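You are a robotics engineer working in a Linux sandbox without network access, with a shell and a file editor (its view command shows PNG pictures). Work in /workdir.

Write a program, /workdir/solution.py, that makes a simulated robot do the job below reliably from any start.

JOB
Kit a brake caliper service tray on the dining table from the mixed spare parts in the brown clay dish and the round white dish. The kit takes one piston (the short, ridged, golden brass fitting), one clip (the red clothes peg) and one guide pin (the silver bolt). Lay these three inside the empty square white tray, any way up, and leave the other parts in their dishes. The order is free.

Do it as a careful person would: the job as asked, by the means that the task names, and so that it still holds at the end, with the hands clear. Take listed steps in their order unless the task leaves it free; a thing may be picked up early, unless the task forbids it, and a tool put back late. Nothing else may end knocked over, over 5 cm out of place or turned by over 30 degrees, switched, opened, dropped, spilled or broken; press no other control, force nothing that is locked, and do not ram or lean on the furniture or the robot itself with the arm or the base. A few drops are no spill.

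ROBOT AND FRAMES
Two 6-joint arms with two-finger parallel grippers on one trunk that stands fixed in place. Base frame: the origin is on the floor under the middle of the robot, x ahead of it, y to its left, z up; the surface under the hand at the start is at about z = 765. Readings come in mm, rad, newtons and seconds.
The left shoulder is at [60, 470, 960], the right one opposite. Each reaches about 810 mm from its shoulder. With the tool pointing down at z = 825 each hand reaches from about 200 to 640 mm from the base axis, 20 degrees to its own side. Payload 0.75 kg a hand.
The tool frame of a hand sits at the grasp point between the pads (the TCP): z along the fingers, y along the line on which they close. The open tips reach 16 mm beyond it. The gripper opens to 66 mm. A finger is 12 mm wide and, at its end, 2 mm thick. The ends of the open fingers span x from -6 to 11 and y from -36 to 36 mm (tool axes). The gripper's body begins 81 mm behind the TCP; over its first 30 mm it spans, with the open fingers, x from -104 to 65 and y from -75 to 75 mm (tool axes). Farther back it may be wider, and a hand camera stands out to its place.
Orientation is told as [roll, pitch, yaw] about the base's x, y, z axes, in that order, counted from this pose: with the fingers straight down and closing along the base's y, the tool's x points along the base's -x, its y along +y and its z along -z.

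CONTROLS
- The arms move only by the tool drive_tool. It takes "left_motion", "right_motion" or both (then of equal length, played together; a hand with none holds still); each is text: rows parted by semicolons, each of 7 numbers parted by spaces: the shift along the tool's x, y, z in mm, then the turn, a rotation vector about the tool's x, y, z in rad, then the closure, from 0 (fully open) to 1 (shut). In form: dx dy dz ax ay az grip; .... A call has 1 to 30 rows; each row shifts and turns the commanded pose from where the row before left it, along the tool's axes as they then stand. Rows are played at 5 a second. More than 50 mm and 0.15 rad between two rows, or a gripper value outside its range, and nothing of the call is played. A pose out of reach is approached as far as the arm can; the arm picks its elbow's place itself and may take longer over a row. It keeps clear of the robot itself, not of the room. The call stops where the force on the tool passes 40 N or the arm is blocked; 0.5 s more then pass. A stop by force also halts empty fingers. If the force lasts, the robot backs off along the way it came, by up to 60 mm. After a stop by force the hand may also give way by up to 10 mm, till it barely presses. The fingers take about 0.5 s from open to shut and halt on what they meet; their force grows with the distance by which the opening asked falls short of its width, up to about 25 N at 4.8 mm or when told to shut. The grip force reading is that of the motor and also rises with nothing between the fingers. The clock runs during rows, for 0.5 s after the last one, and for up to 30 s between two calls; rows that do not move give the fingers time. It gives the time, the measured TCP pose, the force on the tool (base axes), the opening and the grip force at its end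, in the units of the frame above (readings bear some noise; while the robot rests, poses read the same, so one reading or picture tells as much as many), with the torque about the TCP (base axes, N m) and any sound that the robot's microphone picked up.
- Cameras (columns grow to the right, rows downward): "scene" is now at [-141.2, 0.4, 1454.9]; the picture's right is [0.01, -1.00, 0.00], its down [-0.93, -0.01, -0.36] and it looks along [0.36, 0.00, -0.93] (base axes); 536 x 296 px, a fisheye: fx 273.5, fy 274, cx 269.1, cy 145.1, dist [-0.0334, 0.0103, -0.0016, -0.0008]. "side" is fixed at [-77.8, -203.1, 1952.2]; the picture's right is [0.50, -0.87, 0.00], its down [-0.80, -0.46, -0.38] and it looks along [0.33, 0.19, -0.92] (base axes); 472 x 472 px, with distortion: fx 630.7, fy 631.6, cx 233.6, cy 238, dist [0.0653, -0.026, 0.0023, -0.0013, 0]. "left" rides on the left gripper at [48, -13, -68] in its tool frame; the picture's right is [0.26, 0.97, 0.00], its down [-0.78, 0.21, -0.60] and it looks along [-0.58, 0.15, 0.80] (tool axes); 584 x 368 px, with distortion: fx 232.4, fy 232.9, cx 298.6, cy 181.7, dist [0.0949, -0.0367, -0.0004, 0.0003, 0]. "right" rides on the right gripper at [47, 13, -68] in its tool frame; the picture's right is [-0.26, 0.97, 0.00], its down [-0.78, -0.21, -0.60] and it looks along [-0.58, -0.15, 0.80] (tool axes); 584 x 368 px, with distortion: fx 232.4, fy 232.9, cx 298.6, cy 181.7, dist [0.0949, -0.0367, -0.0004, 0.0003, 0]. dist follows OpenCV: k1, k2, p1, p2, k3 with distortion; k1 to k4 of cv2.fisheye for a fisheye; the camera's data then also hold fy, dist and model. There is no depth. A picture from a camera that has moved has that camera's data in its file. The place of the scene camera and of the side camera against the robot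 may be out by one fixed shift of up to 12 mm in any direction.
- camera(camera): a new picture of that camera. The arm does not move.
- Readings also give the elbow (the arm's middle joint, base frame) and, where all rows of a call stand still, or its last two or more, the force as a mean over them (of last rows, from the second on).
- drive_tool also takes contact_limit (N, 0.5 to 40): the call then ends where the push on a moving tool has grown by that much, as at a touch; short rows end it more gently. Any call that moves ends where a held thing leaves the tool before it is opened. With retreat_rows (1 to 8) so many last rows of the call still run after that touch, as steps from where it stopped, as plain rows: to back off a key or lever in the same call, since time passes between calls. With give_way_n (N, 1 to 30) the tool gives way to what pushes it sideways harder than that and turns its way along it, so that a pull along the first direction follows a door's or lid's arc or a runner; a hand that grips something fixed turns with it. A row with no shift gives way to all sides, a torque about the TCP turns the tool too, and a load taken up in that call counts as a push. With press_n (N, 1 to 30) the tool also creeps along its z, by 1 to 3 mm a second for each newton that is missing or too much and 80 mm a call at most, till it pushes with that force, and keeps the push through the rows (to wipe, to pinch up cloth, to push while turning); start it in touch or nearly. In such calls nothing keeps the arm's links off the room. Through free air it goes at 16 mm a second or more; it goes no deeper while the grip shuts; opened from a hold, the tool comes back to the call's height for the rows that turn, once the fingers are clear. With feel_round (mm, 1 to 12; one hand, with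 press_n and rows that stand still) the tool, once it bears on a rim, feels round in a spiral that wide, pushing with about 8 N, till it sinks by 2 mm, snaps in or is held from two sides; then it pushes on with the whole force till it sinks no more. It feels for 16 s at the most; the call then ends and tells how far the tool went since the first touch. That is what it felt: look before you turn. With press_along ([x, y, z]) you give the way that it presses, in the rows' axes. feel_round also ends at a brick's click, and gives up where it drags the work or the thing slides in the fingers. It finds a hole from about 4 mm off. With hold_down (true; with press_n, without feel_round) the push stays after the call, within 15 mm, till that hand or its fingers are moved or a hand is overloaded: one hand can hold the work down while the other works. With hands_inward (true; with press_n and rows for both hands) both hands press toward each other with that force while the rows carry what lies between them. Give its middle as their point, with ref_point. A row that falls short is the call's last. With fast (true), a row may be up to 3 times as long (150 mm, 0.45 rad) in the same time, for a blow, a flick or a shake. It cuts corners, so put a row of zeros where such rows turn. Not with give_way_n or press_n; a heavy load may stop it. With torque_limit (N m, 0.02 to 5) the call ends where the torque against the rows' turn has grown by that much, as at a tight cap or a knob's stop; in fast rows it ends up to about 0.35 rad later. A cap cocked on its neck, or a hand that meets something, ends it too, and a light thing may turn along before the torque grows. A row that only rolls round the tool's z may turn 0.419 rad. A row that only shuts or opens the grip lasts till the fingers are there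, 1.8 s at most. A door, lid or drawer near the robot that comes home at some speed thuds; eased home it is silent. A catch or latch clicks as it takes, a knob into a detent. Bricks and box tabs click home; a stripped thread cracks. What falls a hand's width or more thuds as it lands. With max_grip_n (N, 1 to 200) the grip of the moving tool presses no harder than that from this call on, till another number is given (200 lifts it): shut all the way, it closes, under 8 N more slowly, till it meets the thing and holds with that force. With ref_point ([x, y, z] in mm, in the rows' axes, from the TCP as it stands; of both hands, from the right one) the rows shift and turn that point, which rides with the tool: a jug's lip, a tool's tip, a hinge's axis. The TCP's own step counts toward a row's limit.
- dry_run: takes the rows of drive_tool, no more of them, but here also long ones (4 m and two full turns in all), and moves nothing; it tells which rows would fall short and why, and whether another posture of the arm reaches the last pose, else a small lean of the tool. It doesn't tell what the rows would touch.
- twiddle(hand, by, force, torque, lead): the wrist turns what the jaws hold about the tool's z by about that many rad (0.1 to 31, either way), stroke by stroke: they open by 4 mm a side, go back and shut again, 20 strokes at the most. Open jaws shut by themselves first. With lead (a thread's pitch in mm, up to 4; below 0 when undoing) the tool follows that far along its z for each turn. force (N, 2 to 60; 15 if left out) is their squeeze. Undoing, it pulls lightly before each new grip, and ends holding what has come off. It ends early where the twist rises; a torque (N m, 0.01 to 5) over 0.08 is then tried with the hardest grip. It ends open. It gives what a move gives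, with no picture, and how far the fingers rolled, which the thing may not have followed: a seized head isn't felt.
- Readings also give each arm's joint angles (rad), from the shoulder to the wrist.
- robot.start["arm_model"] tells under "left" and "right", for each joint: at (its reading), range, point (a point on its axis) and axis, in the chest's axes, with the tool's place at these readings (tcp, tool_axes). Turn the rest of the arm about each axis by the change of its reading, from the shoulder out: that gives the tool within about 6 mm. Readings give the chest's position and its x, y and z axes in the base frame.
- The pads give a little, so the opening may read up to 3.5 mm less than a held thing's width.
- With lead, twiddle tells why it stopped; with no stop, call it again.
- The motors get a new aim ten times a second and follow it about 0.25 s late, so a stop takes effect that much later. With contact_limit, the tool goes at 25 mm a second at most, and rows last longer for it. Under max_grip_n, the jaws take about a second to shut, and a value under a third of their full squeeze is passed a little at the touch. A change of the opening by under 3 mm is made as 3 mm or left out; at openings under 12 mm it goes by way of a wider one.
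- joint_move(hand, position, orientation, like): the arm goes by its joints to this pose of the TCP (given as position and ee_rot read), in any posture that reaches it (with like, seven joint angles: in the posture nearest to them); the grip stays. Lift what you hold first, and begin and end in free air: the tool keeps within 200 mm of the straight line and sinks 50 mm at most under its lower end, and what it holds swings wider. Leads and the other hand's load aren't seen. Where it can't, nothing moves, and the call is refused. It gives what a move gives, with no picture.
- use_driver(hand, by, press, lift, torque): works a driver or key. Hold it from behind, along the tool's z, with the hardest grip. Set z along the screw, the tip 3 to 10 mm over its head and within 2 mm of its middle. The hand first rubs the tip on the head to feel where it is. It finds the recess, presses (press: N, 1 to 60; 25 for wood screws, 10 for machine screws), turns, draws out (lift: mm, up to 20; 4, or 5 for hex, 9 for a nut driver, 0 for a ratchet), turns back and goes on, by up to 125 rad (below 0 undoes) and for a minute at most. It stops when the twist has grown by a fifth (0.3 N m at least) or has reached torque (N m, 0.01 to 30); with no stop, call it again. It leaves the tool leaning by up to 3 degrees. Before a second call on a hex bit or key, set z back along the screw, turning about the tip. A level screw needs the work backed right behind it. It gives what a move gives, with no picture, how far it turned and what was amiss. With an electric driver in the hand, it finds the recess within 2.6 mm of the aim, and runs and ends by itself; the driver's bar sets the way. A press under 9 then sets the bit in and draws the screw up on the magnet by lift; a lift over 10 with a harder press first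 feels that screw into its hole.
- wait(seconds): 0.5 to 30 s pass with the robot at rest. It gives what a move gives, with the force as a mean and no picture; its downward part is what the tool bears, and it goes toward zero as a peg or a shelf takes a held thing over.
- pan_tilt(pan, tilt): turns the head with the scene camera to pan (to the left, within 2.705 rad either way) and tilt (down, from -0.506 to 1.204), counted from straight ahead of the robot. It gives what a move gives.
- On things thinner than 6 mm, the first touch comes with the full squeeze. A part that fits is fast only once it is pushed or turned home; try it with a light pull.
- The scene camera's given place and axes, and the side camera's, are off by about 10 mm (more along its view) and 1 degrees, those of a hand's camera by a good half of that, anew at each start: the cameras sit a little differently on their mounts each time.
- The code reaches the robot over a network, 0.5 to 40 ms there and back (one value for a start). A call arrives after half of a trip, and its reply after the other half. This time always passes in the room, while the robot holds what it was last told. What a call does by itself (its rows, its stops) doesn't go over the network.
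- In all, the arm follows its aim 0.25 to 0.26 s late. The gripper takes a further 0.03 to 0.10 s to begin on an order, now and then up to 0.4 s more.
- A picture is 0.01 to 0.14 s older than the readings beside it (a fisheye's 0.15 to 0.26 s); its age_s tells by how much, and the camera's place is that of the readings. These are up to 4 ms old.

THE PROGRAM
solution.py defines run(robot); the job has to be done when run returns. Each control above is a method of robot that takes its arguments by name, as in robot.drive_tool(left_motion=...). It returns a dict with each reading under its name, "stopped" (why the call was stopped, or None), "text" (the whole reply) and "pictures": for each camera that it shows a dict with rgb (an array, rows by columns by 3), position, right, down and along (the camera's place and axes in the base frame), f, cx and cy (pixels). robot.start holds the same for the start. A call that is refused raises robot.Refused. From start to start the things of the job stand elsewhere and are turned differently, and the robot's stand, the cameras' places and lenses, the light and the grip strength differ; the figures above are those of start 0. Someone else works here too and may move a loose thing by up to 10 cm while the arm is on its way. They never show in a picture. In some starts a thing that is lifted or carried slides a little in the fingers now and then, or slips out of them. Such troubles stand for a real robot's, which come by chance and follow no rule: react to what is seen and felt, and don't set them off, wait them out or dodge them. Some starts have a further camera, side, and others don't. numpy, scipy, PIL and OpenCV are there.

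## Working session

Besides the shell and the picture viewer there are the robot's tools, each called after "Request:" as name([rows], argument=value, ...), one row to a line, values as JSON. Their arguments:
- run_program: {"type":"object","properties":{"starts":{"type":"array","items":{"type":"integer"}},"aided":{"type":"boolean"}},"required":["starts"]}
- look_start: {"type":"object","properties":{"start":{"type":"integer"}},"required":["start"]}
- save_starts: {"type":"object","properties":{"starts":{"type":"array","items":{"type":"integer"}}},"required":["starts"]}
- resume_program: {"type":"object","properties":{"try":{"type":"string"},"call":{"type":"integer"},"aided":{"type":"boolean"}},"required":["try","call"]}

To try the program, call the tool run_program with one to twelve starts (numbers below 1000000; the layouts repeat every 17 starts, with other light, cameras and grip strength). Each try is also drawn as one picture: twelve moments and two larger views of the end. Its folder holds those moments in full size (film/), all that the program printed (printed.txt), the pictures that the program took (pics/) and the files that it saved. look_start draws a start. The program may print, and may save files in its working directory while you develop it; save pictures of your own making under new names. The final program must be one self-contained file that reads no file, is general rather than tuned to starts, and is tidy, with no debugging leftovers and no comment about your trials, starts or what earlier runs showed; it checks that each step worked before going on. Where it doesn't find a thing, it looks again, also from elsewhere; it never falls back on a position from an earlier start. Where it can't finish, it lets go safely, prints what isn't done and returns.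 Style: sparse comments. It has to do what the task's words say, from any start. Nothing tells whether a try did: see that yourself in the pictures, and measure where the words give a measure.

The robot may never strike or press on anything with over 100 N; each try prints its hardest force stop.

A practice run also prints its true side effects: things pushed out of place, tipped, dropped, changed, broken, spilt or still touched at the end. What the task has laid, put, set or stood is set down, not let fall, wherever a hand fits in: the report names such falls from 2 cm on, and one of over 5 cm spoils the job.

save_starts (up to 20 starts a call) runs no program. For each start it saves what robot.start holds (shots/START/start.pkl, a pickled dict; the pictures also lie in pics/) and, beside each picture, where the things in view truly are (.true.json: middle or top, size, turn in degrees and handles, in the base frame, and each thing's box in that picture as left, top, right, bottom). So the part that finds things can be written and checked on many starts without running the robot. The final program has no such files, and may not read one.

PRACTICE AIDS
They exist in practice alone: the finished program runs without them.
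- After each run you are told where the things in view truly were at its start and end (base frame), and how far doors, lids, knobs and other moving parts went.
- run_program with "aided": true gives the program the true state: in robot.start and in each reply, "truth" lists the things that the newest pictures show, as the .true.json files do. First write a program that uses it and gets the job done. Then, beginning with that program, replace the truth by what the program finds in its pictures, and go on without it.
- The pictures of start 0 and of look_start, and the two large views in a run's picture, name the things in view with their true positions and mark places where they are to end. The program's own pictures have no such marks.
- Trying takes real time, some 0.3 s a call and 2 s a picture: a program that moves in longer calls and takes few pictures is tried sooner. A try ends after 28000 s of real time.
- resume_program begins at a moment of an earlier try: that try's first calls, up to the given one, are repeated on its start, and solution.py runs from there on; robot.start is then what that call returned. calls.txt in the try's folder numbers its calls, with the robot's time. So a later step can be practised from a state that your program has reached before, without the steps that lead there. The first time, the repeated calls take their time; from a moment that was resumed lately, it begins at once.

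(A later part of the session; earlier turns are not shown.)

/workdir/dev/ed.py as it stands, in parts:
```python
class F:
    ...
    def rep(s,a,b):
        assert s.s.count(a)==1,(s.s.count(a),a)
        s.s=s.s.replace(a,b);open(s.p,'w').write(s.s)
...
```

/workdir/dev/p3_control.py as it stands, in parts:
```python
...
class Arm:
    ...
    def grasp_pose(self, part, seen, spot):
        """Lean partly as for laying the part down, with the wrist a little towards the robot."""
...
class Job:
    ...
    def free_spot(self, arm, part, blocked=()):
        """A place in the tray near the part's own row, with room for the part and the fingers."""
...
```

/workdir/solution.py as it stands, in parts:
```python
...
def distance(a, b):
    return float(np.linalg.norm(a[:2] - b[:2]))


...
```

View /workdir/dev/m.png

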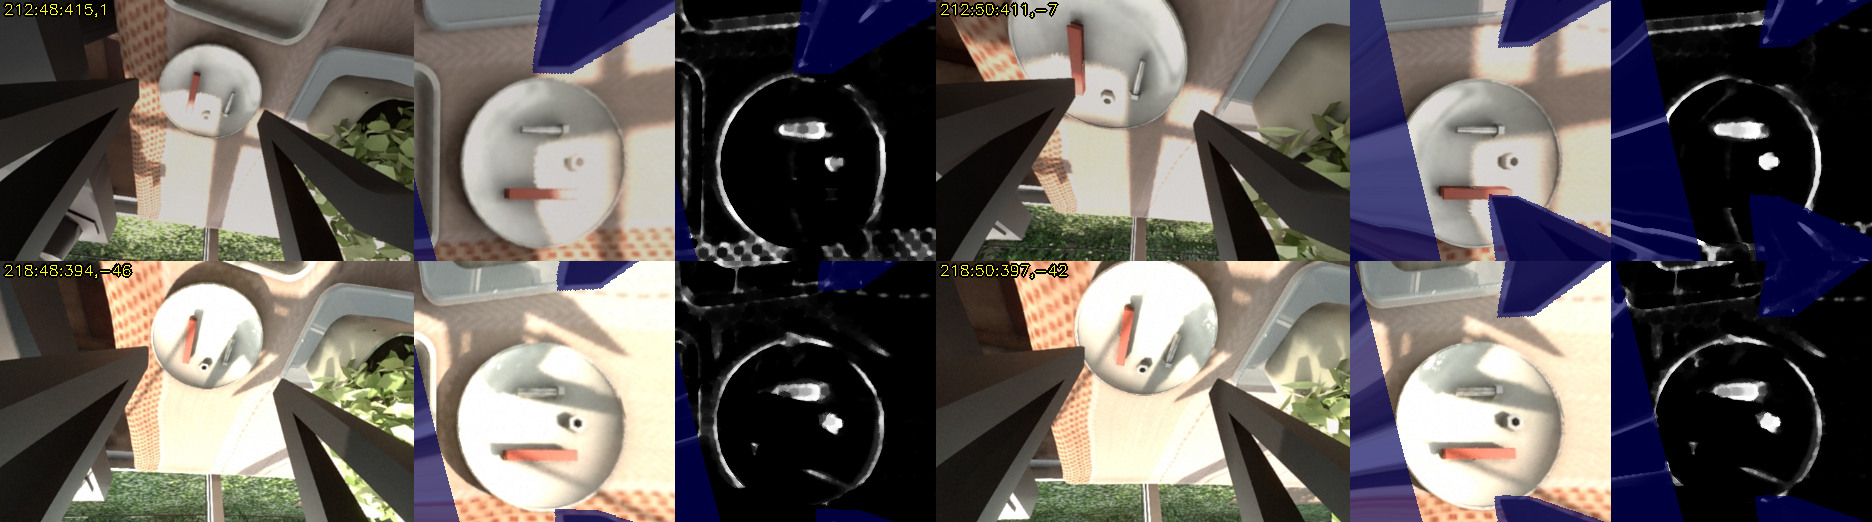

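```bash
cd /workdir/dev; cat build.sh; wc -l p*.py; cat p3_control.py
```

```text
#!/bin/sh
cd /workdir/dev
cat p1_view.py p2_a_vessels.py p2_b_parts.py p3_control.py > ../solution.py
for f in "$@"; do cat $f >> ../solution.py; done
python -c "import sys;sys.dont_write_bytecode=True;sys.path.insert(0,'/workdir');import solution"
  163 p1_view.py
   80 p2_a_vessels.py
  211 p2_b_parts.py
  511 p3_control.py
   14 pinset.py
   13 pk.py
   11 px.py
 1003 total


def raised(pose, height):
    return pose + [0, 0, height, 0, 0, 0]


def fingertips(opening):
    return TIP + [[x, y * (opening / 2 + 2), 0] for x in (-5, 5) for y in (-1, 1)]


def standing_on(pose, points, level):
    """The pose moved up or down till the lowest of these tool points is on the level."""
    return raised(pose, level - pose[2] - np.min(points @ tool_axes(pose)[2]))


def between(a, b, count):
    """Poses from a to b; the lean changes evenly in the base frame, which keeps them in reach."""
    poses = np.linspace(a, b, count + 1)
    ends = [complex(*pose[3:5]) * np.exp(1j * pose[5]) for pose in (a, b)]
    lean = np.linspace(*ends, count + 1) * np.exp(-1j * poses[:, 5])
    poses[:, 3], poses[:, 4] = lean.real, lean.imag
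    return poses


def pose_gap(a, b):
    return np.linalg.norm((a - b) * [1, 1, 1, 100, 100, 100], axis=-1)


class Arm:
    EASY_REACH, REACH = 565.0, 582.0
    HAND = 200.0
    FRICTION = 8.0

    def __init__(self, robot, side):
        self.robot, self.side = robot, side
        self.sign = 1 if side == "left" else -1
        self.inward = -self.sign * np.pi / 2
        start = robot.start
        self.shoulder = np.add(start["chest position"], start["arm_model"][side]["point"][1])
        self.read(start)
        self.aim, self.opening = self.pose.copy(), OPEN
        self.free_lag = 8.0
        self.mount = np.zeros(3)
        self.finger_views = []
        if side in start["pictures"]:
            self.finger_views.append(View(start["pictures"][side], self.pose, self.width))

    def read(self, reply):
        self.pose = np.r_[reply[self.side + "_position"], reply[self.side + "_ee_rot"]]
        self.pose[5] = self.inward + wrap(self.pose[5] - self.inward, 2 * np.pi)
        self.width = reply[self.side + "_grip_width"]
        self.push = reply[self.side + "_force"][2]

    @property
    def holds(self):
        return self.opening == 0 and self.width > 4

    @property
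    def here(self):
        return np.r_[self.pose[:3], self.aim[3:]]

    @property
    def lag(self):
        return self.pose[2] - self.aim[2]

    def look(self):
        picture = self.robot.camera(camera=self.side)["pictures"][self.side]
        view = View(picture, self.pose, self.width)
        if len(self.finger_views) < 4 and self.opening == OPEN:
            self.finger_views.append(view)
            self.mount = mounting_error(self.finger_views)
        view.remount(self.mount)
        return view

    def stretch(self, pose):
        wrist = pose[..., :3] - self.HAND * tool_axes(pose)[..., 2]
        return np.linalg.norm(wrist - self.shoulder, axis=-1)

    def move(self, *poses, opening=None, step=30):
        if opening is not None:
            self.opening = opening
        ahead, stops = poses or [self.aim], 0
        while ahead:
            path = [self.aim]
            for pose in ahead:
                change = pose - path[-1]
                count = max(1, np.linalg.norm(change[:3]) / step, np.abs(change[3:]).sum() / 0.115)
                path.extend(between(path[-1], pose, int(np.ceil(count)))[1:])
            path, ahead = path[:31], path[31:]
            stopped = self.play(path)
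            if stopped:
                stops += 1
                # At long reach the joints' friction alone can read as a large sideways force.
                friction = "force" in stopped and self.stretch(self.pose) > 530 and self.push < 15
                if stops > 2 or not friction:
                    raise Setback(f"the arm was stopped ({stopped})")
                ahead = path[1 + np.argmin(pose_gap(path[:-1], self.pose)):] + ahead

    def play(self, path):
        rows = []
        for a, b in zip(path, path[1:]):
            turn = Rotation.from_matrix(tool_axes(a).T @ tool_axes(b)).as_rotvec()
            row = np.r_[(b[:3] - a[:3]) @ tool_axes(a), turn, 1 - self.opening / OPEN]
            rows.append(" ".join(f"{value:.5f}" for value in row))
        try:
            reply = self.robot.drive_tool(**{self.side + "_motion": "; ".join(rows)})
        except self.robot.Refused as refusal:
            raise Setback(f"a move was refused ({refusal})") from refusal
        self.read(reply)
        fell_short = "out of reach" in reply["text"] or pose_gap(path[-1], self.pose) > 70
        stopped = reply["stopped"] or ("out of reach" if fell_short else None)
        self.aim = self.pose.copy() if stopped else path[-1]
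        return stopped

    def command_for(self, pose):
        """The command that brings the soft arm to this pose if it keeps its present lag."""
        return np.r_[pose[:3] + self.aim[:3] - self.pose[:3], pose[3:]]

    def rise_to(self, z):
        for _ in range(6):
            if self.pose[2] > z - 2:
                return
            self.move(raised(self.aim, z - self.pose[2] + 1), step=14)

    def lift_off(self):
        """Start upwards, a little outwards too, since the joints' friction draws the hand in."""
        outward = (self.pose[:2] - self.shoulder[:2]) / distance(self.pose, self.shoulder)
        self.move(self.aim + np.r_[6 * outward, 16, 0, 0, 0], step=10)

    def lower(self, pose):
        """Go down in short steps and ease off at a touch; tells how far short it ended."""
        for _ in range(25):
            height = self.pose[2] - pose[2]
            if height < 1:
                break
            step = min(height, np.clip(height - 6, 4, 10))
            aside = np.clip(0.7 * (pose[:2] - self.pose[:2]), -step, step)
            self.move(np.r_[self.aim[:2] + aside, self.aim[2] - step, pose[3:]], step=6)
            sunk = height - (self.pose[2] - pose[2])
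            stalled = sunk < 0.35 * step and self.lag > self.free_lag + min(height, 5)
            if stalled and (height < 8 or self.push > self.FRICTION):
                self.move(raised(self.aim, self.lag - self.free_lag + 2))
                break
        return self.pose[2] - pose[2]

    def release(self):
        self.move(opening=min(self.width + 12, OPEN))
        self.lift_off()
        self.rise_to(self.pose[2] + 25)

    def withdraw(self):
        self.rise_to(TABLE + 100)

    def park(self):
        self.withdraw()
        drawn_in = np.r_[min(self.aim[0], 290), self.aim[1], max(self.aim[2], 950), self.aim[3:]]
        aside = np.array([280, self.sign * 460, 1000, 0, 0, self.inward])
        self.move(drawn_in, aside, opening=OPEN)

    def yaw_along(self, turn):
        """The yaw for a line on the table, keeping the hand's long side towards the robot."""
        middle = np.pi / 4 + np.clip(self.sign * (self.inward - self.aim[5]), -0.2, 0.2)
        swing = middle + wrap(self.sign * (self.inward - turn) - middle, np.pi)
        return self.inward - self.sign * np.clip(swing, -0.35, 1.85)

    def posture(self, tool_point, place, yaw, liking=(0, 0), roll_cost=2.0, lift=0):
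        """Cost and pose that put a tool point on a place, leaning as far as the reach needs."""
        roll, pitch = np.mgrid[-24:25:2, -46:25:2].reshape(2, -1)
        poses = np.zeros((len(roll), 6))
        poses[:, 3], poses[:, 4], poses[:, 5] = np.radians(roll), np.radians(pitch), yaw
        poses[:, :3] = place - tool_axes(poses) @ tool_point
        stretch = np.maximum(self.stretch(poses), self.stretch(raised(poses, lift)))
        cost = (np.hypot(roll_cost * (roll - liking[0]), pitch - liking[1]) ** 2 / 12
                + 0.6 * np.maximum(stretch - self.EASY_REACH, 0)
                + 10 * np.maximum(stretch - self.REACH, 0))
        return cost.min(), poses[np.argmin(cost)]

    def in_view(self, depth):
        """The tool point at this depth that the hand camera sees clear of both fingers."""
        return np.array([19 - 0.42 * depth, self.sign * 0.15 * (depth - 16), depth])

    def survey(self, xy, depth):
        self.withdraw()
        _, pose = self.posture(self.in_view(depth), np.r_[xy, FLOOR], self.inward)
        self.move(pose, opening=OPEN)
        return self.look()

    def laying_pose(self, spot):
        return self.posture(TIP, np.r_[spot.xy, FLOOR], spot.turn, roll_cost=1.3, lift=70)

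    def grasp_pose(self, part, seen, spot):
        """Lean partly as for laying the part down, with the wrist a little towards the robot."""
        cost, laying = self.laying_pose(spot)
        yaw = self.yaw_along(seen.turn + part.by_ends * np.pi / 2)
        liking = np.clip(0.6 * np.degrees(laying[3:5]) - 3 * unit(yaw)[::-1], [-6, -16], [6, 16])
        more, pose = self.posture(TIP - [0, 0, 4], np.r_[seen.xy, seen.floor], yaw, liking, 3.0, 60)
        return cost + more, pose


class Job:
    HEAD_TILT = 0.8
    LIKELY, SURE = 0.4, 0.55

    def __init__(self, robot):
        self.robot = robot
        self.arms = [Arm(robot, "left"), Arm(robot, "right")]
        self.arm = None
        self.vessels = {}
        self.mapped = False
        self.nearby = {}
        self.tray = None
        self.tray_from_head = None
        self.parts = kit()
        self.trouble = {}

    def fixed_view(self, camera="scene"):
        return View(self.robot.camera(camera=camera)["pictures"][camera])

    def turn_head(self, pan=0.0, tilt=HEAD_TILT):
        self.robot.pan_tilt(pan=pan, tilt=tilt)
        self.robot.wait(seconds=0.5)

    def change_to(self, arm):
        if self.arm not in (None, arm):
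            self.arm.park()
        self.arm = arm

    def wide_views(self, first):
        yield first
        if "side" in self.robot.start["pictures"]:
            yield self.fixed_view("side")
        for pan, tilt in ((-0.3, 0.65), (0.2, 1.0)):
            self.turn_head(pan, tilt)
            view = self.fixed_view()
            self.turn_head()
            yield view
        for y in (300, 150, 0, -150, -300):
            self.change_to(self.arms[y < 0])
            yield self.arm.survey([400, y], 300)

    def find_vessels(self):
        self.change_to(None)
        first, found = self.fixed_view(), {}
        for vessel in (TRAY, CLAY_DISH, WHITE_DISH):
            for view in self.wide_views(first):
                seen = find_vessel(view, vessel, WORK_MIDDLE, WORK_HALF, found.values())
                if seen.score > vessel.least_score:
                    found[vessel] = seen
                    break
            if TRAY not in found:
                raise Setback("the tray was not found")
        self.change_to(None)
        self.vessels.update(found)
        self.tray, self.tray_from_head, self.mapped = found[TRAY], None, True

    def follow_tray(self):
        """Check the tray with the head camera; tells whether it has been moved."""
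        view, before = self.fixed_view(), self.tray_from_head
        seen = find_vessel(view, TRAY, (before or self.tray).xy, 125)
        if seen.score < 0.45:
            return False
        if before is None:
            self.tray_from_head = self.tray = seen
            return False
        turned = wrap(seen.turn - before.turn, np.pi / 2)
        if seen.score < find_vessel(view, TRAY, before.xy, 4).score + 0.1 and abs(turned) < 0.2:
            return False
        self.tray = Sighting(self.tray.xy + seen.xy - before.xy, self.tray.turn + turned)
        self.tray_from_head = seen
        return True

    def inspect_tray(self, depths):
        """Measure the tray from two heights with the working hand, and see what lies in it."""
        self.follow_tray()
        for _ in range(3):
            views = {depth: self.arm.survey(self.tray.xy, depth) for depth in depths}
            views = [views[depth] for depth in sorted(depths)]
            near, far = (find_vessel(view, TRAY, self.tray.xy, 70) for view in views)
            if self.follow_tray() or far.score < 0.45:
                continue
            if near.score < 0.45 or distance(near.xy, far.xy) > 28:
                near = far
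            # The camera's error of aim shrinks with the height.
            self.tray = Sighting(near.xy + 0.7 * (near.xy - far.xy), far.turn)
            self.vessels[TRAY] = far
            for part in self.parts:
                if part.taken:
                    part.in_tray = place_in_tray(part, views, (near, far))
            return
        self.mapped = False
        raise Setback("the tray is not where it was seen")

    def free_spot(self, arm, part, blocked=()):
        """A place in the tray near the part's own row, with room for the part and the fingers."""
        yaw = arm.yaw_along(wrap(self.tray.turn, np.pi / 2) + np.pi / 2)
        long, wide = part.size_in_hand / 2
        outline = [[x, y] for x in np.linspace(-long, long, 5) for y in (-wide, 0, wide)]
        outline += [[x, y] for x in (-9, 9) for y in (-wide - 9, wide + 9)]
        spots = Grid([0, 0], 60, 3).points(0)[..., :2].reshape(-1, 2)
        points = spots[:, None] + np.array(outline) @ [unit(yaw), unit(yaw + np.pi / 2)]
        room = -TRAY.outside(points, self.tray.turn) - TRAY.slope - 4
        for other, seen in ((other, other.in_tray) for other in self.parts if other.in_tray):
            offsets, axis = points - seen.xy, unit(seen.turn)
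            along = np.clip(offsets @ axis, -other.length / 2, other.length / 2)
            gap = np.linalg.norm(offsets - along[..., None] * axis, axis=2)
            room = np.minimum(room, gap - other.width / 2)
        off_row = np.linalg.norm(spots - [part.row, 8 * arm.sign], axis=1)
        merit = np.minimum(room.min(1), 14) - 0.15 * off_row
        for xy in blocked:
            merit -= np.maximum(30 - np.linalg.norm(self.tray.xy + spots - xy, axis=1), 0)
        return Sighting(self.tray.xy + spots[np.argmax(merit)], yaw)

    def choose_arm(self, part, seen, loyalty=8):
        """Bring in the arm that serves this place and the tray best; tells whether it changed."""
        arm = min(self.arms, key=lambda arm: arm.grasp_pose(part, seen, self.free_spot(arm, part))[0]
                  - loyalty * (arm is self.arm))
        if arm is self.arm:
            return False
        self.change_to(arm)
        self.inspect_tray((240, 130))
        return True

    def look_for(self, part, xy, depth):
        view, self.nearby = self.arm.survey(xy, depth), {}
        for vessel, before in self.vessels.items():
            away = distance(before.xy, xy)
            if away < 250:
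                seen = find_vessel(view, vessel, before.xy, 110 if away < 90 else 50)
                self.nearby[vessel] = seen if seen.score > vessel.least_score else before
                if distance(self.nearby[vessel].xy, xy) < 130:
                    self.vessels[vessel] = self.nearby[vessel]
        seen = find_part(view, part, Sighting(xy, 0), 130, self.nearby)
        seen.floor = resting_level(part, seen, self.nearby)
        return seen if seen.score > (self.LIKELY if part.whole else self.SURE) else None

    def search_places(self, part):
        homes = [self.vessels[part.dish].xy] if part.dish in self.vessels else []
        if part.last_seen is not None:
            homes.insert(0, part.last_seen)
        for aside, depth in (([0, 0], 200), ([0, 0], 150), ([0, 90], 220), ([0, -90], 220),
                             ([-80, 0], 220)):
            for xy in homes:
                yield np.clip(xy + aside, [300, -430], [640, 430]), depth
        for vessel, at in self.vessels.items():
            if vessel is TRAY or not part.taken:
                yield at.xy, 180

    def search(self, part):
        for count, (xy, depth) in enumerate(self.search_places(part)):
            self.choose_arm(part, Sighting(xy, np.pi / 2), 100 if count else 8)
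            seen = self.look_for(part, xy, depth)
            if seen and (self.choose_arm(part, seen) or distance(seen.xy, xy) > 85):
                seen = self.look_for(part, seen.xy, 200)
            if seen:
                return seen
        # A coloured part that stands on end or is half hidden is known by a piece of it.
        part.whole = part.looks is steel or not part.whole
        self.mapped = False
        raise Setback("it was not found")

    def sight_again(self, part, before, radius, least):
        """A new sighting near an earlier one; a faint match has to lie the same way."""
        seen = find_part(self.arm.look(), part, before, radius, {})
        parallel = abs(wrap(seen.turn - before.turn, np.pi)) < 0.22
        if seen.score < self.LIKELY:
            # Only a piece of it shows, so its middle is known better from before.
            seen.xy += (before.xy - seen.xy) @ unit(seen.turn) * unit(seen.turn)
        return seen if seen.score > (least if parallel else self.SURE) else None

    def approach(self, part, seen, opening):
        """Close in on the part, looking again on the way; gives its last sighting and the grasp."""
        arm, spot, close = self.arm, self.free_spot(self.arm, part), None
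        # A faint match from close by counts only after a second look from higher up.
        for least in (0.45, 0.18, 0.18):
            arm.withdraw()
            if not close:
                grasp = arm.grasp_pose(part, seen, spot)[1]
                arm.move(grasp + np.r_[tool_axes(grasp) @ [15, 0, -110], 0, 0, 0], opening=OPEN)
            seen = close or self.sight_again(part, seen, 30, 0.3)
            if not seen:
                raise Setback("it no longer lay where it had been seen")
            planned = arm.grasp_pose(part, seen, spot)[1]
            hover = raised(planned, 46) + np.r_[6 * tool_axes(planned)[:2, 0], 0, 0, 0, 0]
            arm.move(arm.command_for(hover), opening=min(opening + 10, OPEN), step=14)
            arm.free_lag = arm.lag
            close = self.sight_again(part, seen, 22, least)
            if close:
                grasp = arm.grasp_pose(part, close, spot)[1]
                if distance(grasp, planned) < 14 and abs(grasp[5] - planned[5]) < 0.3:
                    return close, grasp
        raise Setback("it was lost from view")

    def pick(self, part, seen):
        """Grasp the part; gives the corners of its underside in the tool frame."""
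        arm, grip = self.arm, plan_grip(part, seen, self.nearby)
        part.by_ends = grip.by_ends
        seen, grasp = self.approach(part, seen, grip.opening)
        grasp[:2] += grip.shift
        level = grip.level + 0.15 * part.height - min(part.misses, 2)
        grasp = standing_on(grasp, fingertips(grip.opening), level)
        part.last_seen = seen.xy
        part.misses += 1
        over = np.r_[grasp[:2], arm.pose[2] - 8, grasp[3:]]
        arm.move(arm.command_for(over), opening=grip.opening, step=8)
        short = arm.lower(grasp)
        if short > 0.3 * part.height + 3 * part.misses:
            raise Setback("the fingers met something above it")
        arm.move(opening=0)
        if not part.fits(arm.width):
            arm.release()
            raise Setback("the fingers did not close on it")
        part.taken, part.whole, part.misses = part.taken + 1, True, 0
        sides = part.size_in_hand[:, None] * [unit(grasp[5]), unit(grasp[5] + np.pi / 2)]
        floor = max(seen.floor, level + short - 0.5 * part.height)
        corners = [[*(seen.xy + [x, y] @ sides), floor] for x in (-0.5, 0.5) for y in (-0.5, 0.5)]
        underside = (corners - arm.pose[:3]) @ tool_axes(arm.pose)
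        arm.lift_off()
        return underside

    def carry(self, pose, underside, clearance):
        """Take the held part to just above a pose, as low over the rims as is safe."""
        arm = self.arm
        way = between(arm.here, pose, 1 + int(distance(arm.pose, pose) / 16))
        for point in way:
            rims = [vessel.rim for vessel, at in self.vessels.items()
                    if vessel.outside(point[:2] - at.xy, at.turn) < 55]
            point[2] = standing_on(point, underside, max(rims + [WHITE_DISH.rim]) + clearance)[2]
        way[:, 2] = np.maximum.accumulate(way[::-1, 2])[::-1]
        arm.rise_to(way[0, 2])
        if arm.holds:
            sag = np.interp(arm.stretch(way).max(), [500, 585], [8, 20])
            arm.move(*raised(way[1:], max(-arm.lag, sag)), step=18)
        if not arm.holds:
            raise Setback("it slipped out of the fingers")

    def lay(self, part, underside):
        arm, blocked = self.arm, []
        underside = np.r_[underside, fingertips(arm.width + 12)]
        self.follow_tray()
        for _ in range(5):
            spot = self.free_spot(arm, part, blocked)
            pose = standing_on(arm.laying_pose(spot)[1], underside, FLOOR + 0.5)
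            # A part taken up from where it fell may hang askew.
            self.carry(pose, underside, 15 if part.taken == 1 else 32)
            if self.follow_tray():
                continue
            if arm.lower(pose) < 11:
                arm.release()
                return
            blocked.append(spot.xy)
        raise Setback("no free place was found in the tray")

    def transfer(self, part):
        if not self.mapped:
            self.find_vessels()
        part.by_ends = False
        seen = self.search(part)
        if part.in_tray:
            return
        underside = self.pick(part, seen)
        for _ in range(3):
            if self.arm.holds:
                self.attempt(part, self.lay, part, underside)
        part.last_seen = self.arm.pose[:2].copy()

    def clear_hand(self):
        """Set down whatever is still held, and take the hand up."""
        if self.arm.holds:
            self.arm.lower(standing_on(self.arm.here, fingertips(30), FLOOR))
            self.arm.release()
        self.arm.withdraw()

    def attempt(self, subject, step, *arguments, tries=1):
        for _ in range(tries):
            try:
                step(*arguments)
                return True
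            except Setback as setback:
                self.trouble[subject] = str(setback)
        return False

    def work(self):
        for arm in self.arms:
            self.attempt(arm, arm.park, tries=3)
        self.turn_head()
        for _ in range(7):
            for part in self.parts:
                if part.in_tray:
                    continue
                self.attempt(part, self.transfer, part)
                if self.arm and self.attempt(part, self.clear_hand, tries=3):
                    self.attempt(part, self.inspect_tray, (130, 240), tries=2)

    def finish(self):
        if self.arm:
            self.attempt(self.arm, self.clear_hand, tries=3)
            self.attempt(self.arm, self.arm.park, tries=3)
        for part in self.parts:
            if not part.in_tray:
                print(f"Not done: the {part.name} was not seen in the tray;",
                      self.trouble.get(part, "the cause is not known"))
        if all(part.in_tray for part in self.parts):
            print("The piston, the clip and the guide pin lie in the tray.")


def run(robot):
    job = Job(robot)
    try:
        job.work()
    finally:
        job.finish()
```

```bash
cd /workdir/dev; cat p1_view.py p2_a_vessels.py p2_b_parts.py; cat debug_tail.py
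```

```text
"""Kit the service tray: brass piston, red clip and silver guide pin from the two dishes."""
from dataclasses import dataclass

import cv2
import numpy as np
from scipy import ndimage
from scipy.spatial.transform import Rotation

# Lengths are in mm. A pose is [x, y, z, roll, pitch, yaw] of the TCP in the base frame.
TABLE = 766.0
FLOOR = TABLE + 4.5
WORK_MIDDLE, WORK_HALF = np.array([480.0, 0.0]), np.array([220.0, 540.0])
DOWN = np.diag([-1.0, 1.0, -1.0])
OPEN = 66.0
TIP = np.array([2.7, 0.0, 16.0])


def tool_axes(pose):
    return Rotation.from_euler("xyz", pose[..., 3:]).as_matrix() @ DOWN


def unit(angle):
    return np.array([np.cos(angle), np.sin(angle)])


def wrap(angle, period):
    return (angle + period / 2) % period - period / 2


def distance(a, b):
    return float(np.linalg.norm(a[:2] - b[:2]))


def blur(image, sigma):
    return cv2.GaussianBlur(image, (0, 0), sigma)


def ramp(values, low, high):
    return np.clip((values - low) / (high - low), 0, 1)


def morph(image, operation, size):
    disk = cv2.getStructuringElement(cv2.MORPH_ELLIPSE, (size, size))
    return cv2.morphologyEx(image.astype(np.float32), operation, disk)


def correlate(image, kernel):
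    return cv2.filter2D(image.astype(np.float32), -1, kernel.astype(np.float32),
                        borderType=cv2.BORDER_CONSTANT)


def sample(image, pixels):
    return cv2.remap(image, pixels.astype(np.float32), None, cv2.INTER_LINEAR,
                     borderMode=cv2.BORDER_REPLICATE)


class Setback(Exception):
    """A step did not work."""


@dataclass
class Sighting:
    xy: np.ndarray
    turn: float
    score: float = 0.0
    floor: float = FLOOR


class View:
    """One picture with its camera; for a hand camera, also where the hand stood."""

    def __init__(self, picture, pose=None, opening=OPEN):
        self.rgb = np.ascontiguousarray(picture["rgb"])
        self.given_place = np.array(picture["position"], float)
        self.place = self.given_place
        self.axes = np.array([picture["right"], picture["down"], picture["along"]], float).T
        self.focal = np.array([picture["f"], picture.get("fy", picture["f"])])
        self.middle = np.array([picture["cx"], picture["cy"]])
        self.dist = np.r_[picture.get("dist", []), np.zeros(5)]
        self.fisheye = picture.get("model") == "fisheye"
        self.pose, self.opening = pose, opening
        self.clear = np.ones(self.rgb.shape[:2], np.uint8)

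    def project(self, points):
        q = (points - self.place) @ self.axes
        xy = q[..., :2] / np.maximum(q[..., 2:], 1.0)
        r = np.linalg.norm(xy, axis=-1, keepdims=True) + 1e-9
        k = self.dist
        if self.fisheye:
            t = np.arctan(r)
            scale = t * (1 + k[0] * t**2 + k[1] * t**4 + k[2] * t**6 + k[3] * t**8) / r
        else:
            r = np.minimum(r, 1.6)
            scale = 1 + k[0] * r**2 + k[1] * r**4 + k[4] * r**6
        return xy * scale * self.focal + self.middle

    def project_tool(self, points):
        return self.project(self.pose[:3] + points @ tool_axes(self.pose).T)

    def remount(self, offset):
        """Shift a hand camera by its mounting error and mask out the fingers."""
        self.place = self.given_place + tool_axes(self.pose) @ offset
        self.clear[:] = 1
        wedge = np.array([[-6, -1, 1], [6, -1, 1], [6, 3, 1], [-26, 3, -60], [15, 18, -38],
                          [17, 42, -42], [20, 60, -60]], float)
        for side in (-1, 1):
            corners = self.project_tool((wedge + TIP + [0, self.opening / 2, 0]) * [1, side, 1])
            hull = cv2.convexHull(np.clip(corners, -3000, 3000).astype(np.int32))
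            cv2.fillConvexPoly(self.clear, hull, 0)
        self.clear[int(0.8 * len(self.clear)):] = 0

    def plan(self, grid, z):
        """The picture as seen from straight above on the level z, and where that is valid."""
        uv = self.project(grid.points(z)).astype(np.float32)
        valid = cv2.remap(self.clear, uv, None, cv2.INTER_NEAREST) > 0
        return sample(self.rgb, uv).astype(np.float32), valid


class Grid:
    """A patch of the table; rows run along x and columns along y."""

    def __init__(self, middle, half, cell):
        self.cell = cell
        count = np.ceil(np.broadcast_to(half, 2) / cell).astype(int)
        self.origin = np.asarray(middle[:2], float) - count * cell
        self.shape = tuple(2 * count + 1)

    def xy(self, index):
        return self.origin + np.asarray(index) * self.cell

    def points(self, z):
        xy = self.xy(np.moveaxis(np.indices(self.shape), 0, -1))
        return np.dstack([xy, np.full(self.shape, z)])


def finger_outline(opening):
    """Short pieces (start, end, side) of the fingers' silhouettes in the tool frame."""
    corners = np.array([[-18.7, 3.6, -40], [-4.9, 0, 0], [4.9, 0, 0], [4.9, 2.3, 0],
                        [11.2, 14.5, -30]]) + TIP + [0, opening / 2, 0]
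    lines = [np.linspace(corners[i], corners[i + 1], n) for i, n in ((0, 14), (1, 8), (3, 14))]
    starts = np.concatenate([line[:-1] for line in lines])
    ends = np.concatenate([line[1:] for line in lines])
    mirror = [1, -1, 1]
    return np.r_[starts, starts * mirror], np.r_[ends, ends * mirror], np.repeat([1, -1], len(ends))


def mounting_error(views):
    """The hand camera's shift (tool axes) that lays the modelled fingers on the seen ones."""
    offset = np.zeros(3)
    for step, count, gap in ((2.0, 9, 4.0), (1.0, 3, 2.0), (0.3, 3, 1.2)):
        trials = offset + step * (np.indices([2 * count + 1] * 3).reshape(3, -1).T - count)
        score = 0
        for view in views:
            light = blur(np.log(view.rgb.max(2).astype(np.float32) + 25), 1.2)
            shifts = (trials - (view.place - view.given_place) @ tool_axes(view.pose))[:, None]
            starts, ends, side = finger_outline(view.opening)
            a, b = view.project_tool(starts - shifts), view.project_tool(ends - shifts)
            outward = (b - a)[..., ::-1] * [1, -1] * side[:, None]
            outward *= gap / np.linalg.norm(outward, axis=-1, keepdims=True)
            outside, inside = (sample(light, (a + b) / 2 + way * outward) for way in (1, -1))
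            score = score + np.tanh((outside - inside) * gap / 2).mean(1)
        offset = trials[np.argmax(score)]
    return offset


@dataclass(frozen=True)
class Vessel:
    name: str
    half: float
    corner: float
    rim: float
    slope: float
    shade: float
    white: bool
    least_score: float

    def outside(self, offsets, turn):
        """Signed distance from the rim."""
        local = np.stack([offsets @ unit(turn), offsets @ unit(turn + np.pi / 2)], -1)
        q = np.abs(local) - (self.half - self.corner)
        return np.linalg.norm(np.maximum(q, 0), axis=-1) + np.minimum(q.max(-1), 0) - self.corner

    def level(self, offsets, turn):
        return np.interp(self.outside(offsets, turn), [-self.slope, -5, -1, 0],
                         [FLOOR, self.rim, self.rim, TABLE])


TRAY = Vessel("tray", 95, 30, TABLE + 19, 14, 30, True, 0.55)
CLAY_DISH = Vessel("clay dish", 81, 81, TABLE + 42, 28, 14, False, 0.3)
WHITE_DISH = Vessel("white dish", 87, 87, TABLE + 20, 35, 14, True, 0.42)


def edge_field(image):
    """Edge directions as complex numbers of doubled angle; clear edges have length 1."""
    along_x, along_y = np.gradient(blur(np.log(image + 20), 0.7), axis=(0, 1))
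    doubled = ((along_x + 1j * along_y) ** 2).mean(2)
    energy = blur(np.abs(doubled), 0.8)
    return (blur(doubled.real, 0.8) + 1j * blur(doubled.imag, 0.8)) / (energy + 0.02**2)


def vessel_scores(view, vessel, grid, turns):
    """How well edges follow the rim and the colour within it fits, by turn and place."""
    image, valid = view.plan(grid, vessel.rim)
    valid = ndimage.binary_erosion(valid, iterations=2)
    edges = edge_field(image) * valid
    red, green, blue = np.moveaxis(np.log(blur(image, 1) + 8), 2, 0)
    if vessel.white:
        warmth = np.maximum(red, green) - blue
        cast = np.clip(np.median(warmth[valid]), 0.12, 0.35) if valid.any() else 0
        wrong = np.maximum(ramp(warmth - cast, 0.05, 0.2), image.max(2) < 75)
    else:
        wrong = ramp(red - green, 0.55, 0.3)
    tint = np.clip(red - green, -0.03, 0.15)
    offsets = Grid([0, 0], 1.5 * vessel.half, grid.cell).points(0)[..., :2]

    def mean(values, weights):
        weights = weights / weights.sum()
        return correlate(values * valid, weights) / np.maximum(correlate(valid, weights), 0.1)

    scores = []
    for turn in turns:
        outside = vessel.outside(offsets, turn)
        rim = np.exp(-0.5 * ((outside + 3) / 3.5) ** 2)
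        rim /= rim.sum()
        normal = np.exp(2j * np.arctan2(*np.gradient(outside)[::-1]))
        match = correlate(edges.real, rim * normal.real) + correlate(edges.imag, rim * normal.imag)
        score = match / np.maximum(correlate(valid, rim), 0.7) - 0.6 * mean(wrong, outside < -8)
        if vessel.white:
            score += 2.5 * (mean(tint, abs(outside - 8) < 7) - mean(tint, abs(outside + 8) < 7))
        scores.append(score)
    return np.array(scores)


def find_vessel(view, vessel, middle, half, taken=()):
    grid = Grid(middle, np.add(half, 1.3 * vessel.half), 2.5)
    places = grid.points(0)[..., :2]
    turns = np.radians(np.arange(-45, 45, 3)) if vessel.corner < vessel.half else [0.0]
    scores = vessel_scores(view, vessel, grid, turns)
    scores[:, np.any(np.abs(places - middle) > half, axis=2)] = -1
    for other in taken:
        scores[:, np.linalg.norm(places - other.xy, axis=2) < 130] = -1
    turn, *index = np.unravel_index(np.argmax(scores), scores.shape)
    return Sighting(grid.xy(index), turns[turn], scores.max())


def above_background(values):
    background = ndimage.median_filter(values[::4, ::4], 15)
    return values - cv2.resize(background, values.shape[::-1])


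def greenish(image):
    red, green, blue = np.moveaxis(blur(image, 1), 2, 0)
    return (green > 1.1 * red + 3) & (green > blue)


def brass(image):
    red, green, blue = np.moveaxis(blur(image, 1), 2, 0)
    yellow = ramp(above_background((green - 0.38 * red - 0.62 * blue) / (red + 20)), 0.025, 0.07)
    yellow *= ramp((red - blue) / (red + 20), 0.15, 0.35)
    yellow *= 1 - morph(greenish(image), cv2.MORPH_DILATE, 9)
    return np.maximum(yellow, 0.8 * morph(morph(yellow, cv2.MORPH_OPEN, 3), cv2.MORPH_CLOSE, 25))


def scarlet(image):
    red, green, blue = np.moveaxis(blur(image, 1), 2, 0)
    hue = (green - blue) / np.maximum(red - blue, 1)
    reddish = ramp(above_background((red - green) / (red + 20)), 0.05, 0.18) * ramp(hue, 0.6, 0.45)
    return np.maximum(reddish, 0.85 * morph(reddish, cv2.MORPH_CLOSE, 11))


def steel(image):
    """Thin dark streaks with fine detail, which shadows lack, away from anything coloured."""
    image = blur(image, 0.7)
    light = np.log(image.mean(2) + 20)

    def streaks(width, contrast, glint):
        dark = np.maximum(morph(light, cv2.MORPH_BLACKHAT, width) - 0.017, 0)
        return morph(np.tanh(dark / contrast), cv2.MORPH_CLOSE, glint)

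    detail = morph(streaks(5, 0.06, 11), cv2.MORPH_DILATE, 3)
    green = morph(morph(greenish(image), cv2.MORPH_OPEN, 5), cv2.MORPH_DILATE, 11)
    coloured = np.max([ramp(np.ptp(image, axis=2), 50, 70), brass(image), scarlet(image), green], 0)
    coloured = morph(morph(coloured, cv2.MORPH_OPEN, 9), cv2.MORPH_DILATE, 15)
    return streaks(13, 0.13, 9) * (0.2 + 0.8 * detail) * (1 - coloured)


@dataclass(eq=False)
class Part:
    name: str
    dish: Vessel
    looks: object
    length: float
    width: float
    height: float
    seen_width: float
    grip_range: tuple
    row: float
    taken: int = 0
    whole: bool = True
    by_ends: bool = False
    misses: int = 0
    last_seen: np.ndarray = None
    in_tray: Sighting = None

    @property
    def seen_length(self):
        return self.length if self.whole else self.length / 2.4

    @property
    def size_in_hand(self):
        return np.array([self.width, self.length] if self.by_ends else [self.length, self.width])

    def fits(self, width):
        low, high = (self.length - 8, self.length + 6) if self.by_ends else self.grip_range
        return low < width < high


def kit():
    return (Part("piston", CLAY_DISH, brass, 48, 22, 22, 14, (14, 27), row=45),
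            Part("guide pin", WHITE_DISH, steel, 44, 14, 14, 7, (10, 15.5), row=2),
            Part("clip", WHITE_DISH, scarlet, 72, 12, 16, 11, (8, 22), row=-40))


def box(offsets, turn, start, end, near, far):
    along, across = offsets @ unit(turn), offsets @ unit(turn + np.pi / 2)
    return (ramp(np.minimum(along - start, end - along), -1.5, 1.5)
            * ramp(np.minimum(across - near, far - across), -1.5, 1.5))


def bar_scores(evidence, valid, part, turns):
    """How well a bar of the part's size is filled, and its surroundings are not; 2 mm cells."""
    within, around = evidence[::2, ::2], np.where(valid, evidence, 0.3)[::2, ::2]
    spread = morph(around, cv2.MORPH_DILATE, 5)
    half, wide = part.seen_length / 2, part.seen_width / 2
    offsets = Grid([0, 0], half + 24, 2).points(0)[..., :2]
    cuts = np.linspace(-half, half, 4)

    def mean(values, *bounds):
        weights = box(offsets, *bounds)
        return correlate(values, weights / weights.sum())

    scores = []
    for turn in turns:
        thirds = [mean(within, turn, a, b, -wide, wide) for a, b in zip(cuts, cuts[1:])]
        score = (np.mean(thirds, 0) + np.min(thirds, 0)) / 2
        for way in (turn, turn + np.pi):
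            score -= 0.6 * mean(around, way, -half, half, wide + 4, wide + 11)
            score -= 0.4 * mean(spread, way, half + 10, half + 20, -wide, wide)
        scores.append(score)
    return np.array(scores)


def rim_doubt(part, places, turn, vessels):
    """The thin shadow along any rim resembles steel, and the clay dish's wall a red bar."""
    doubt = 0
    for vessel, seen in vessels.items():
        a, b = (vessel.outside(places + way * unit(turn) - seen.xy, seen.turn) for way in (-1, 1))
        if part.looks is steel:
            doubt = np.maximum(doubt, (a > -vessel.shade) * (a < 28) * (1 - (a - b) ** 2 / 4))
        elif part.looks is scarlet and not vessel.white:
            doubt = np.maximum(doubt, a < 10)
    return 0.35 * doubt


def centred(seen, part, evidence, places):
    """Move a match to the middle and the long axis of its own patch."""
    long, wide = part.seen_length / 2 + 8, part.seen_width / 2 + 6
    for _ in range(3):
        weights = evidence * box(places - seen.xy, seen.turn, -long, long, -wide, wide) + 1e-12
        seen.xy = np.tensordot(weights, places) / weights.sum()
        seen.turn = np.angle(np.sum(weights * ((places - seen.xy) @ [1, 1j]) ** 2)) / 2
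    return seen


def find_part(view, part, near, radius, vessels):
    """The best match within radius of a sighting; a weak one is tried again for glare."""
    grid = Grid(near.xy, radius + 70, 1.0)
    image, valid = view.plan(grid, near.floor + 0.6 * part.height)
    places = grid.points(0)[..., :2]
    cells, turns = places[::2, ::2], np.radians(np.arange(0, 180, 7.5))
    ruled_out = np.linalg.norm(cells - near.xy, axis=2) > radius
    ruled_out |= np.any(np.abs(cells - WORK_MIDDLE) > WORK_HALF, axis=2)
    white = max(float(np.percentile(view.rgb, 99.5)), 170)
    highlights = 0.24 * white * ramp(image / white, 0.84, 1) ** 2
    matches = []
    for glare in (0, 1):
        evidence = part.looks(image + glare * highlights) * valid
        scores = bar_scores(evidence, valid, part, turns) - glare * 0.08
        for layer, turn in zip(scores, turns):
            layer -= rim_doubt(part, cells, turn, vessels)
        scores[:, ruled_out] = -1
        turn, row, column = np.unravel_index(np.argmax(scores), scores.shape)
        seen = Sighting(cells[row, column], turns[turn], scores.max(), near.floor)
        matches.append(centred(seen, part, evidence, places))
        if seen.score > 0.55:
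            break
    return max(matches, key=lambda seen: seen.score)


def place_in_tray(part, views, trays):
    """Where the part lies from the tray's middle, if one view is plain or both agree."""
    inside = []
    for view, tray in zip(views, trays):
        seen = find_part(view, part, tray, 100, {TRAY: tray})
        seen.xy = seen.xy - tray.xy
        ends = seen.xy + np.outer([-0.5, 0.5], part.seen_length * unit(seen.turn))
        if seen.score > 0.3 and TRAY.outside(ends, tray.turn).max() < -8:
            inside.append(seen)
    agreed = len(inside) == 2 and distance(inside[0].xy, inside[1].xy) < 18
    sure = [seen for seen in inside if seen.score > (0.46 if agreed else 0.6)]
    return max(sure, key=lambda seen: seen.score, default=None)


def ground(places, vessels):
    levels = [vessel.level(places - at.xy, at.turn) for vessel, at in vessels.items()]
    return np.max(levels + [np.full(places.shape[:-1], TABLE)], axis=0)


def resting_level(part, seen, vessels):
    """The level of the part's underside at its middle, as it bridges floors, slopes and rims."""
    spans = np.linspace(1, 0.4 * part.seen_length, 10)
    back, ahead = ground(seen.xy + np.multiply.outer([-spans, spans], unit(seen.turn)), vessels)
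    levels = (np.outer(back, spans) + np.outer(spans, ahead)) / np.add.outer(spans, spans)
    return min(levels.max(), WHITE_DISH.rim)


@dataclass
class Grip:
    shift: np.ndarray
    by_ends: bool
    opening: float
    awkwardness: float
    level: float = FLOOR


def plan_grip(part, seen, vessels):
    """The grip that gets farthest down the part; a vessel tips if a finger rests on its rim."""
    grips = [Grip(shift * unit(seen.turn), False, part.width + slack, 0.3 * abs(shift) + cost)
             for shift in part.seen_length * np.linspace(-0.36, 0.36, 7)
             for slack, cost in ((18, 0), (12, 3))]
    if part.whole and part.length + 16 <= OPEN:
        grips.append(Grip(np.zeros(2), True, part.length + 16, 7))
    rise, x, y = np.mgrid[0:43:6, -1:1:3j, -1:1:21j].reshape(3, -1)
    for grip in grips:
        turn = seen.turn + grip.by_ends * np.pi / 2
        fingers = (np.outer(x * (6 + 0.28 * rise), unit(turn))
                   + np.outer(y * (grip.opening / 2 + 2 + 0.3 * rise), unit(turn + np.pi / 2)))
        free = np.max(ground(seen.xy + grip.shift + fingers, vessels) - rise)
        grip.level = max(min(free, seen.floor), free - 3, seen.floor - 8 * (1 + part.misses))
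    grips = [grip for grip in grips if grip.level <= WHITE_DISH.rim]
    if not grips:
        raise Setback("it lies where the fingers do not fit")
    grips.sort(key=lambda grip: grip.level + grip.awkwardness)
    return grips[max(part.misses - 1, 0) % len(grips)]


import pickle as _pk
_LOG=[];_N=[]
np.set_printoptions(suppress=True,precision=1,linewidth=200)
def _f(x):
    if isinstance(x,Sighting): return f"<{x.xy[0]:.0f},{x.xy[1]:.0f} {np.degrees(x.turn):.0f}d s{x.score:.2f} f{x.floor:.0f}>"
    if isinstance(x,(Part,Vessel)): return x.name
    if isinstance(x,Grip): return f'G{x.shift} ends={x.by_ends} o{x.opening} l{x.level:.1f}'
    if isinstance(x,Arm): return x.side
    if isinstance(x,(View,Job)): return ''
    if isinstance(x,np.ndarray): return str(np.r_[x[:3],np.degrees(x[3:])]) if x.shape==(6,) else str(x) if x.size<6 else '.'
    if isinstance(x,(tuple,list)): return '('+' '.join(_f(y) for y in x)+')'
    if isinstance(x,dict): return '{'+' '.join(_f(k)+':'+_f(v) for k,v in x.items())+'}'
    if isinstance(x,float): return f"{x:.1f}"
    return str(x)[:40]
def _wrap(o,n,after=None):
    f=o[n] if isinstance(o,dict) else getattr(o,n)
    def g(*a,**k):
        try: r=f(*a,**k)
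        except Setback as e:
            if not hasattr(e,'said'): e.said=1;print('SETBACK',len(_LOG),n,str(e)[:90])
            _N.append(f"{len(_LOG)} {n}{_f(a)} !! {e}");raise
        _N.append(f"{len(_LOG)} {n}{_f(a[:4])} -> {_f(r)} {after(*a) if after else ''}");return r
    if isinstance(o,dict): o[n]=g
    else: setattr(o,n,g)
for _n in('find_vessel','find_part','mounting_error','resting_level','plan_grip'): _wrap(globals(),_n)
for _n in('transfer','pick','lay','carry','approach','search','choose_arm','follow_tray','clear_hand'): _wrap(Job,_n)
_wrap(Job,'inspect_tray',lambda s,*a:_f(s.tray)+_f({p:p.in_tray for p in s.parts if p.in_tray}))
for _n in('lower','park'): _wrap(Arm,_n)
_play=Arm.play
def _p(s,path):
    try:
        r=_play(s,path)
        if r: print('STOP',len(_LOG),r[:70])
        return r
    finally: _N.append(f"{len(_LOG)}     {s.side} {len(path)-1} rows at {_f(s.pose)} bias {(s.aim-s.pose)[:3]} F {s.robot.last[s.side+'_force']} w {s.width}")
Arm.play=_p
class _Spy:
    def __init__(s,robot): s.r=robot;s.start=robot.start;s.Refused=robot.Refused;s.last=robot.start
    def __getattr__(s,n):
        def f(**k):
            r=getattr(s.r,n)(**k)
            if 'left_position' in r: s.last=r
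            _LOG.append(dict(call=n,args=k,reply=r,tag='',truth={},state={a:b for a,b in s.last.items() if a not in('pictures','text')}))
            for l in r.get('text','').split('\n'):
                if 'sound' in l or 'heard' in l or 'short' in l: _N.append(f'{len(_LOG)} NOTE {l}');(sum('NOTE' in n for n in _N)<4) and print('NOTE',len(_LOG),l[-90:])
            return r
        return f
_run=run
def run(robot):
    robot=_Spy(robot)
    try: _run(robot)
    finally:
        _pk.dump((robot.start,_LOG),open('log.pkl','wb'));open('notes.txt','w').write('\n'.join(_N)+'\n')
```

```bash
cd /workdir/dev; cp -r /workdir/dev /workdir/dev_bak_021 2>/dev/null; python - <<'E'
from ed import F
c=F('p3_control.py')
c.rep('''        arm = min(self.arms, key=lambda arm: arm.grasp_pose(part, seen, self.free_spot(arm, part))[0]
                  - loyalty * (arm is self.arm))
        if arm is self.arm:''','''        def cost(arm):
            effort, _ = arm.grasp_pose(part, seen, self.free_spot(arm, part))
            return effort - loyalty * (arm is self.arm)

        arm = min(self.arms, key=cost)
        if arm is self.arm:''')
c.rep('''        return seen if seen.score > (self.LIKELY if part.whole else self.SURE) else None
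''','''        dish = None if part.taken else self.nearby.get(part.dish)
        least = self.FAINT if dish and distance(seen.xy, dish.xy) < 55 else self.LIKELY
        return seen if seen.score > (least if part.whole else self.SURE) else None
''')
c.rep('''    LIKELY, SURE = 0.4, 0.55''','''    FAINT, LIKELY, SURE = 0.32, 0.4, 0.55''')
E
cat ed.py; grep -n "FAINT" p3_control.py; ./build.sh; awk 'length>100' ../solution.py; wc -l ../solution.py; grep -n "open(\|pickle\|truth\|print(" ../solution.py; cat mg.py; ls /workdir
```

```text
class F:
    def __init__(s,p): s.p='/workdir/dev/'+p;s.s=open(s.p).read()
    def rep(s,a,b):
        assert s.s.count(a)==1,(s.s.count(a),a)
        s.s=s.s.replace(a,b);open(s.p,'w').write(s.s)
    def between(s,a,b,new):
        i=s.s.index(a);j=s.s.index(b,i+1);s.s=s.s[:i]+new+s.s[j:];open(s.p,'w').write(s.s)
202:    FAINT, LIKELY, SURE = 0.32, 0.4, 0.55
338:        least = self.FAINT if dish and distance(seen.xy, dish.xy) < 55 else self.LIKELY
970 ../solution.py
959:                print(f"Not done: the {part.name} was not seen in the tray;",
962:            print("The piston, the clip and the guide pin lie in the tray.")
import re,glob,sys,numpy as np
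R={}
for d in sorted(glob.glob(sys.argv[1])):
    L=open(d+'/notes.txt').read().split('\n');n=d.split('start')[-1]
    for l in L:
        m=re.search(r' search\( (.*?)\) -> <.* s([\d.]+)',l)
        if m: R.setdefault('search '+m[1],[]).append((float(m[2]),n))
        m=re.search(r' find_vessel\( (.*?) \[480.*-> <.* s(-?[\d.]+)',l)
        if m: R.setdefault('wide '+m[1],[]).append((float(m[2]),n))
        if ' inspect_tray' in l:
            for a,b in re.findall(r'(piston|pin|clip):<[^>]* s([\d.]+)',l): R.setdefault('in tray '+a,[]).append((float(b),n))
        m=re.search(r' lower\(.*-> (-?[\d.]+)',l)
        if m: R.setdefault('-short',[]).append((-float(m[1]),n))
for k,v in sorted(R.items()): v.sort();print(k,len(v),'median',v[len(v)//2][0],'lowest',v[:4])
dev
dev_bak_015
dev_bak_021
pics
runs
shots
solution.py
start0
```

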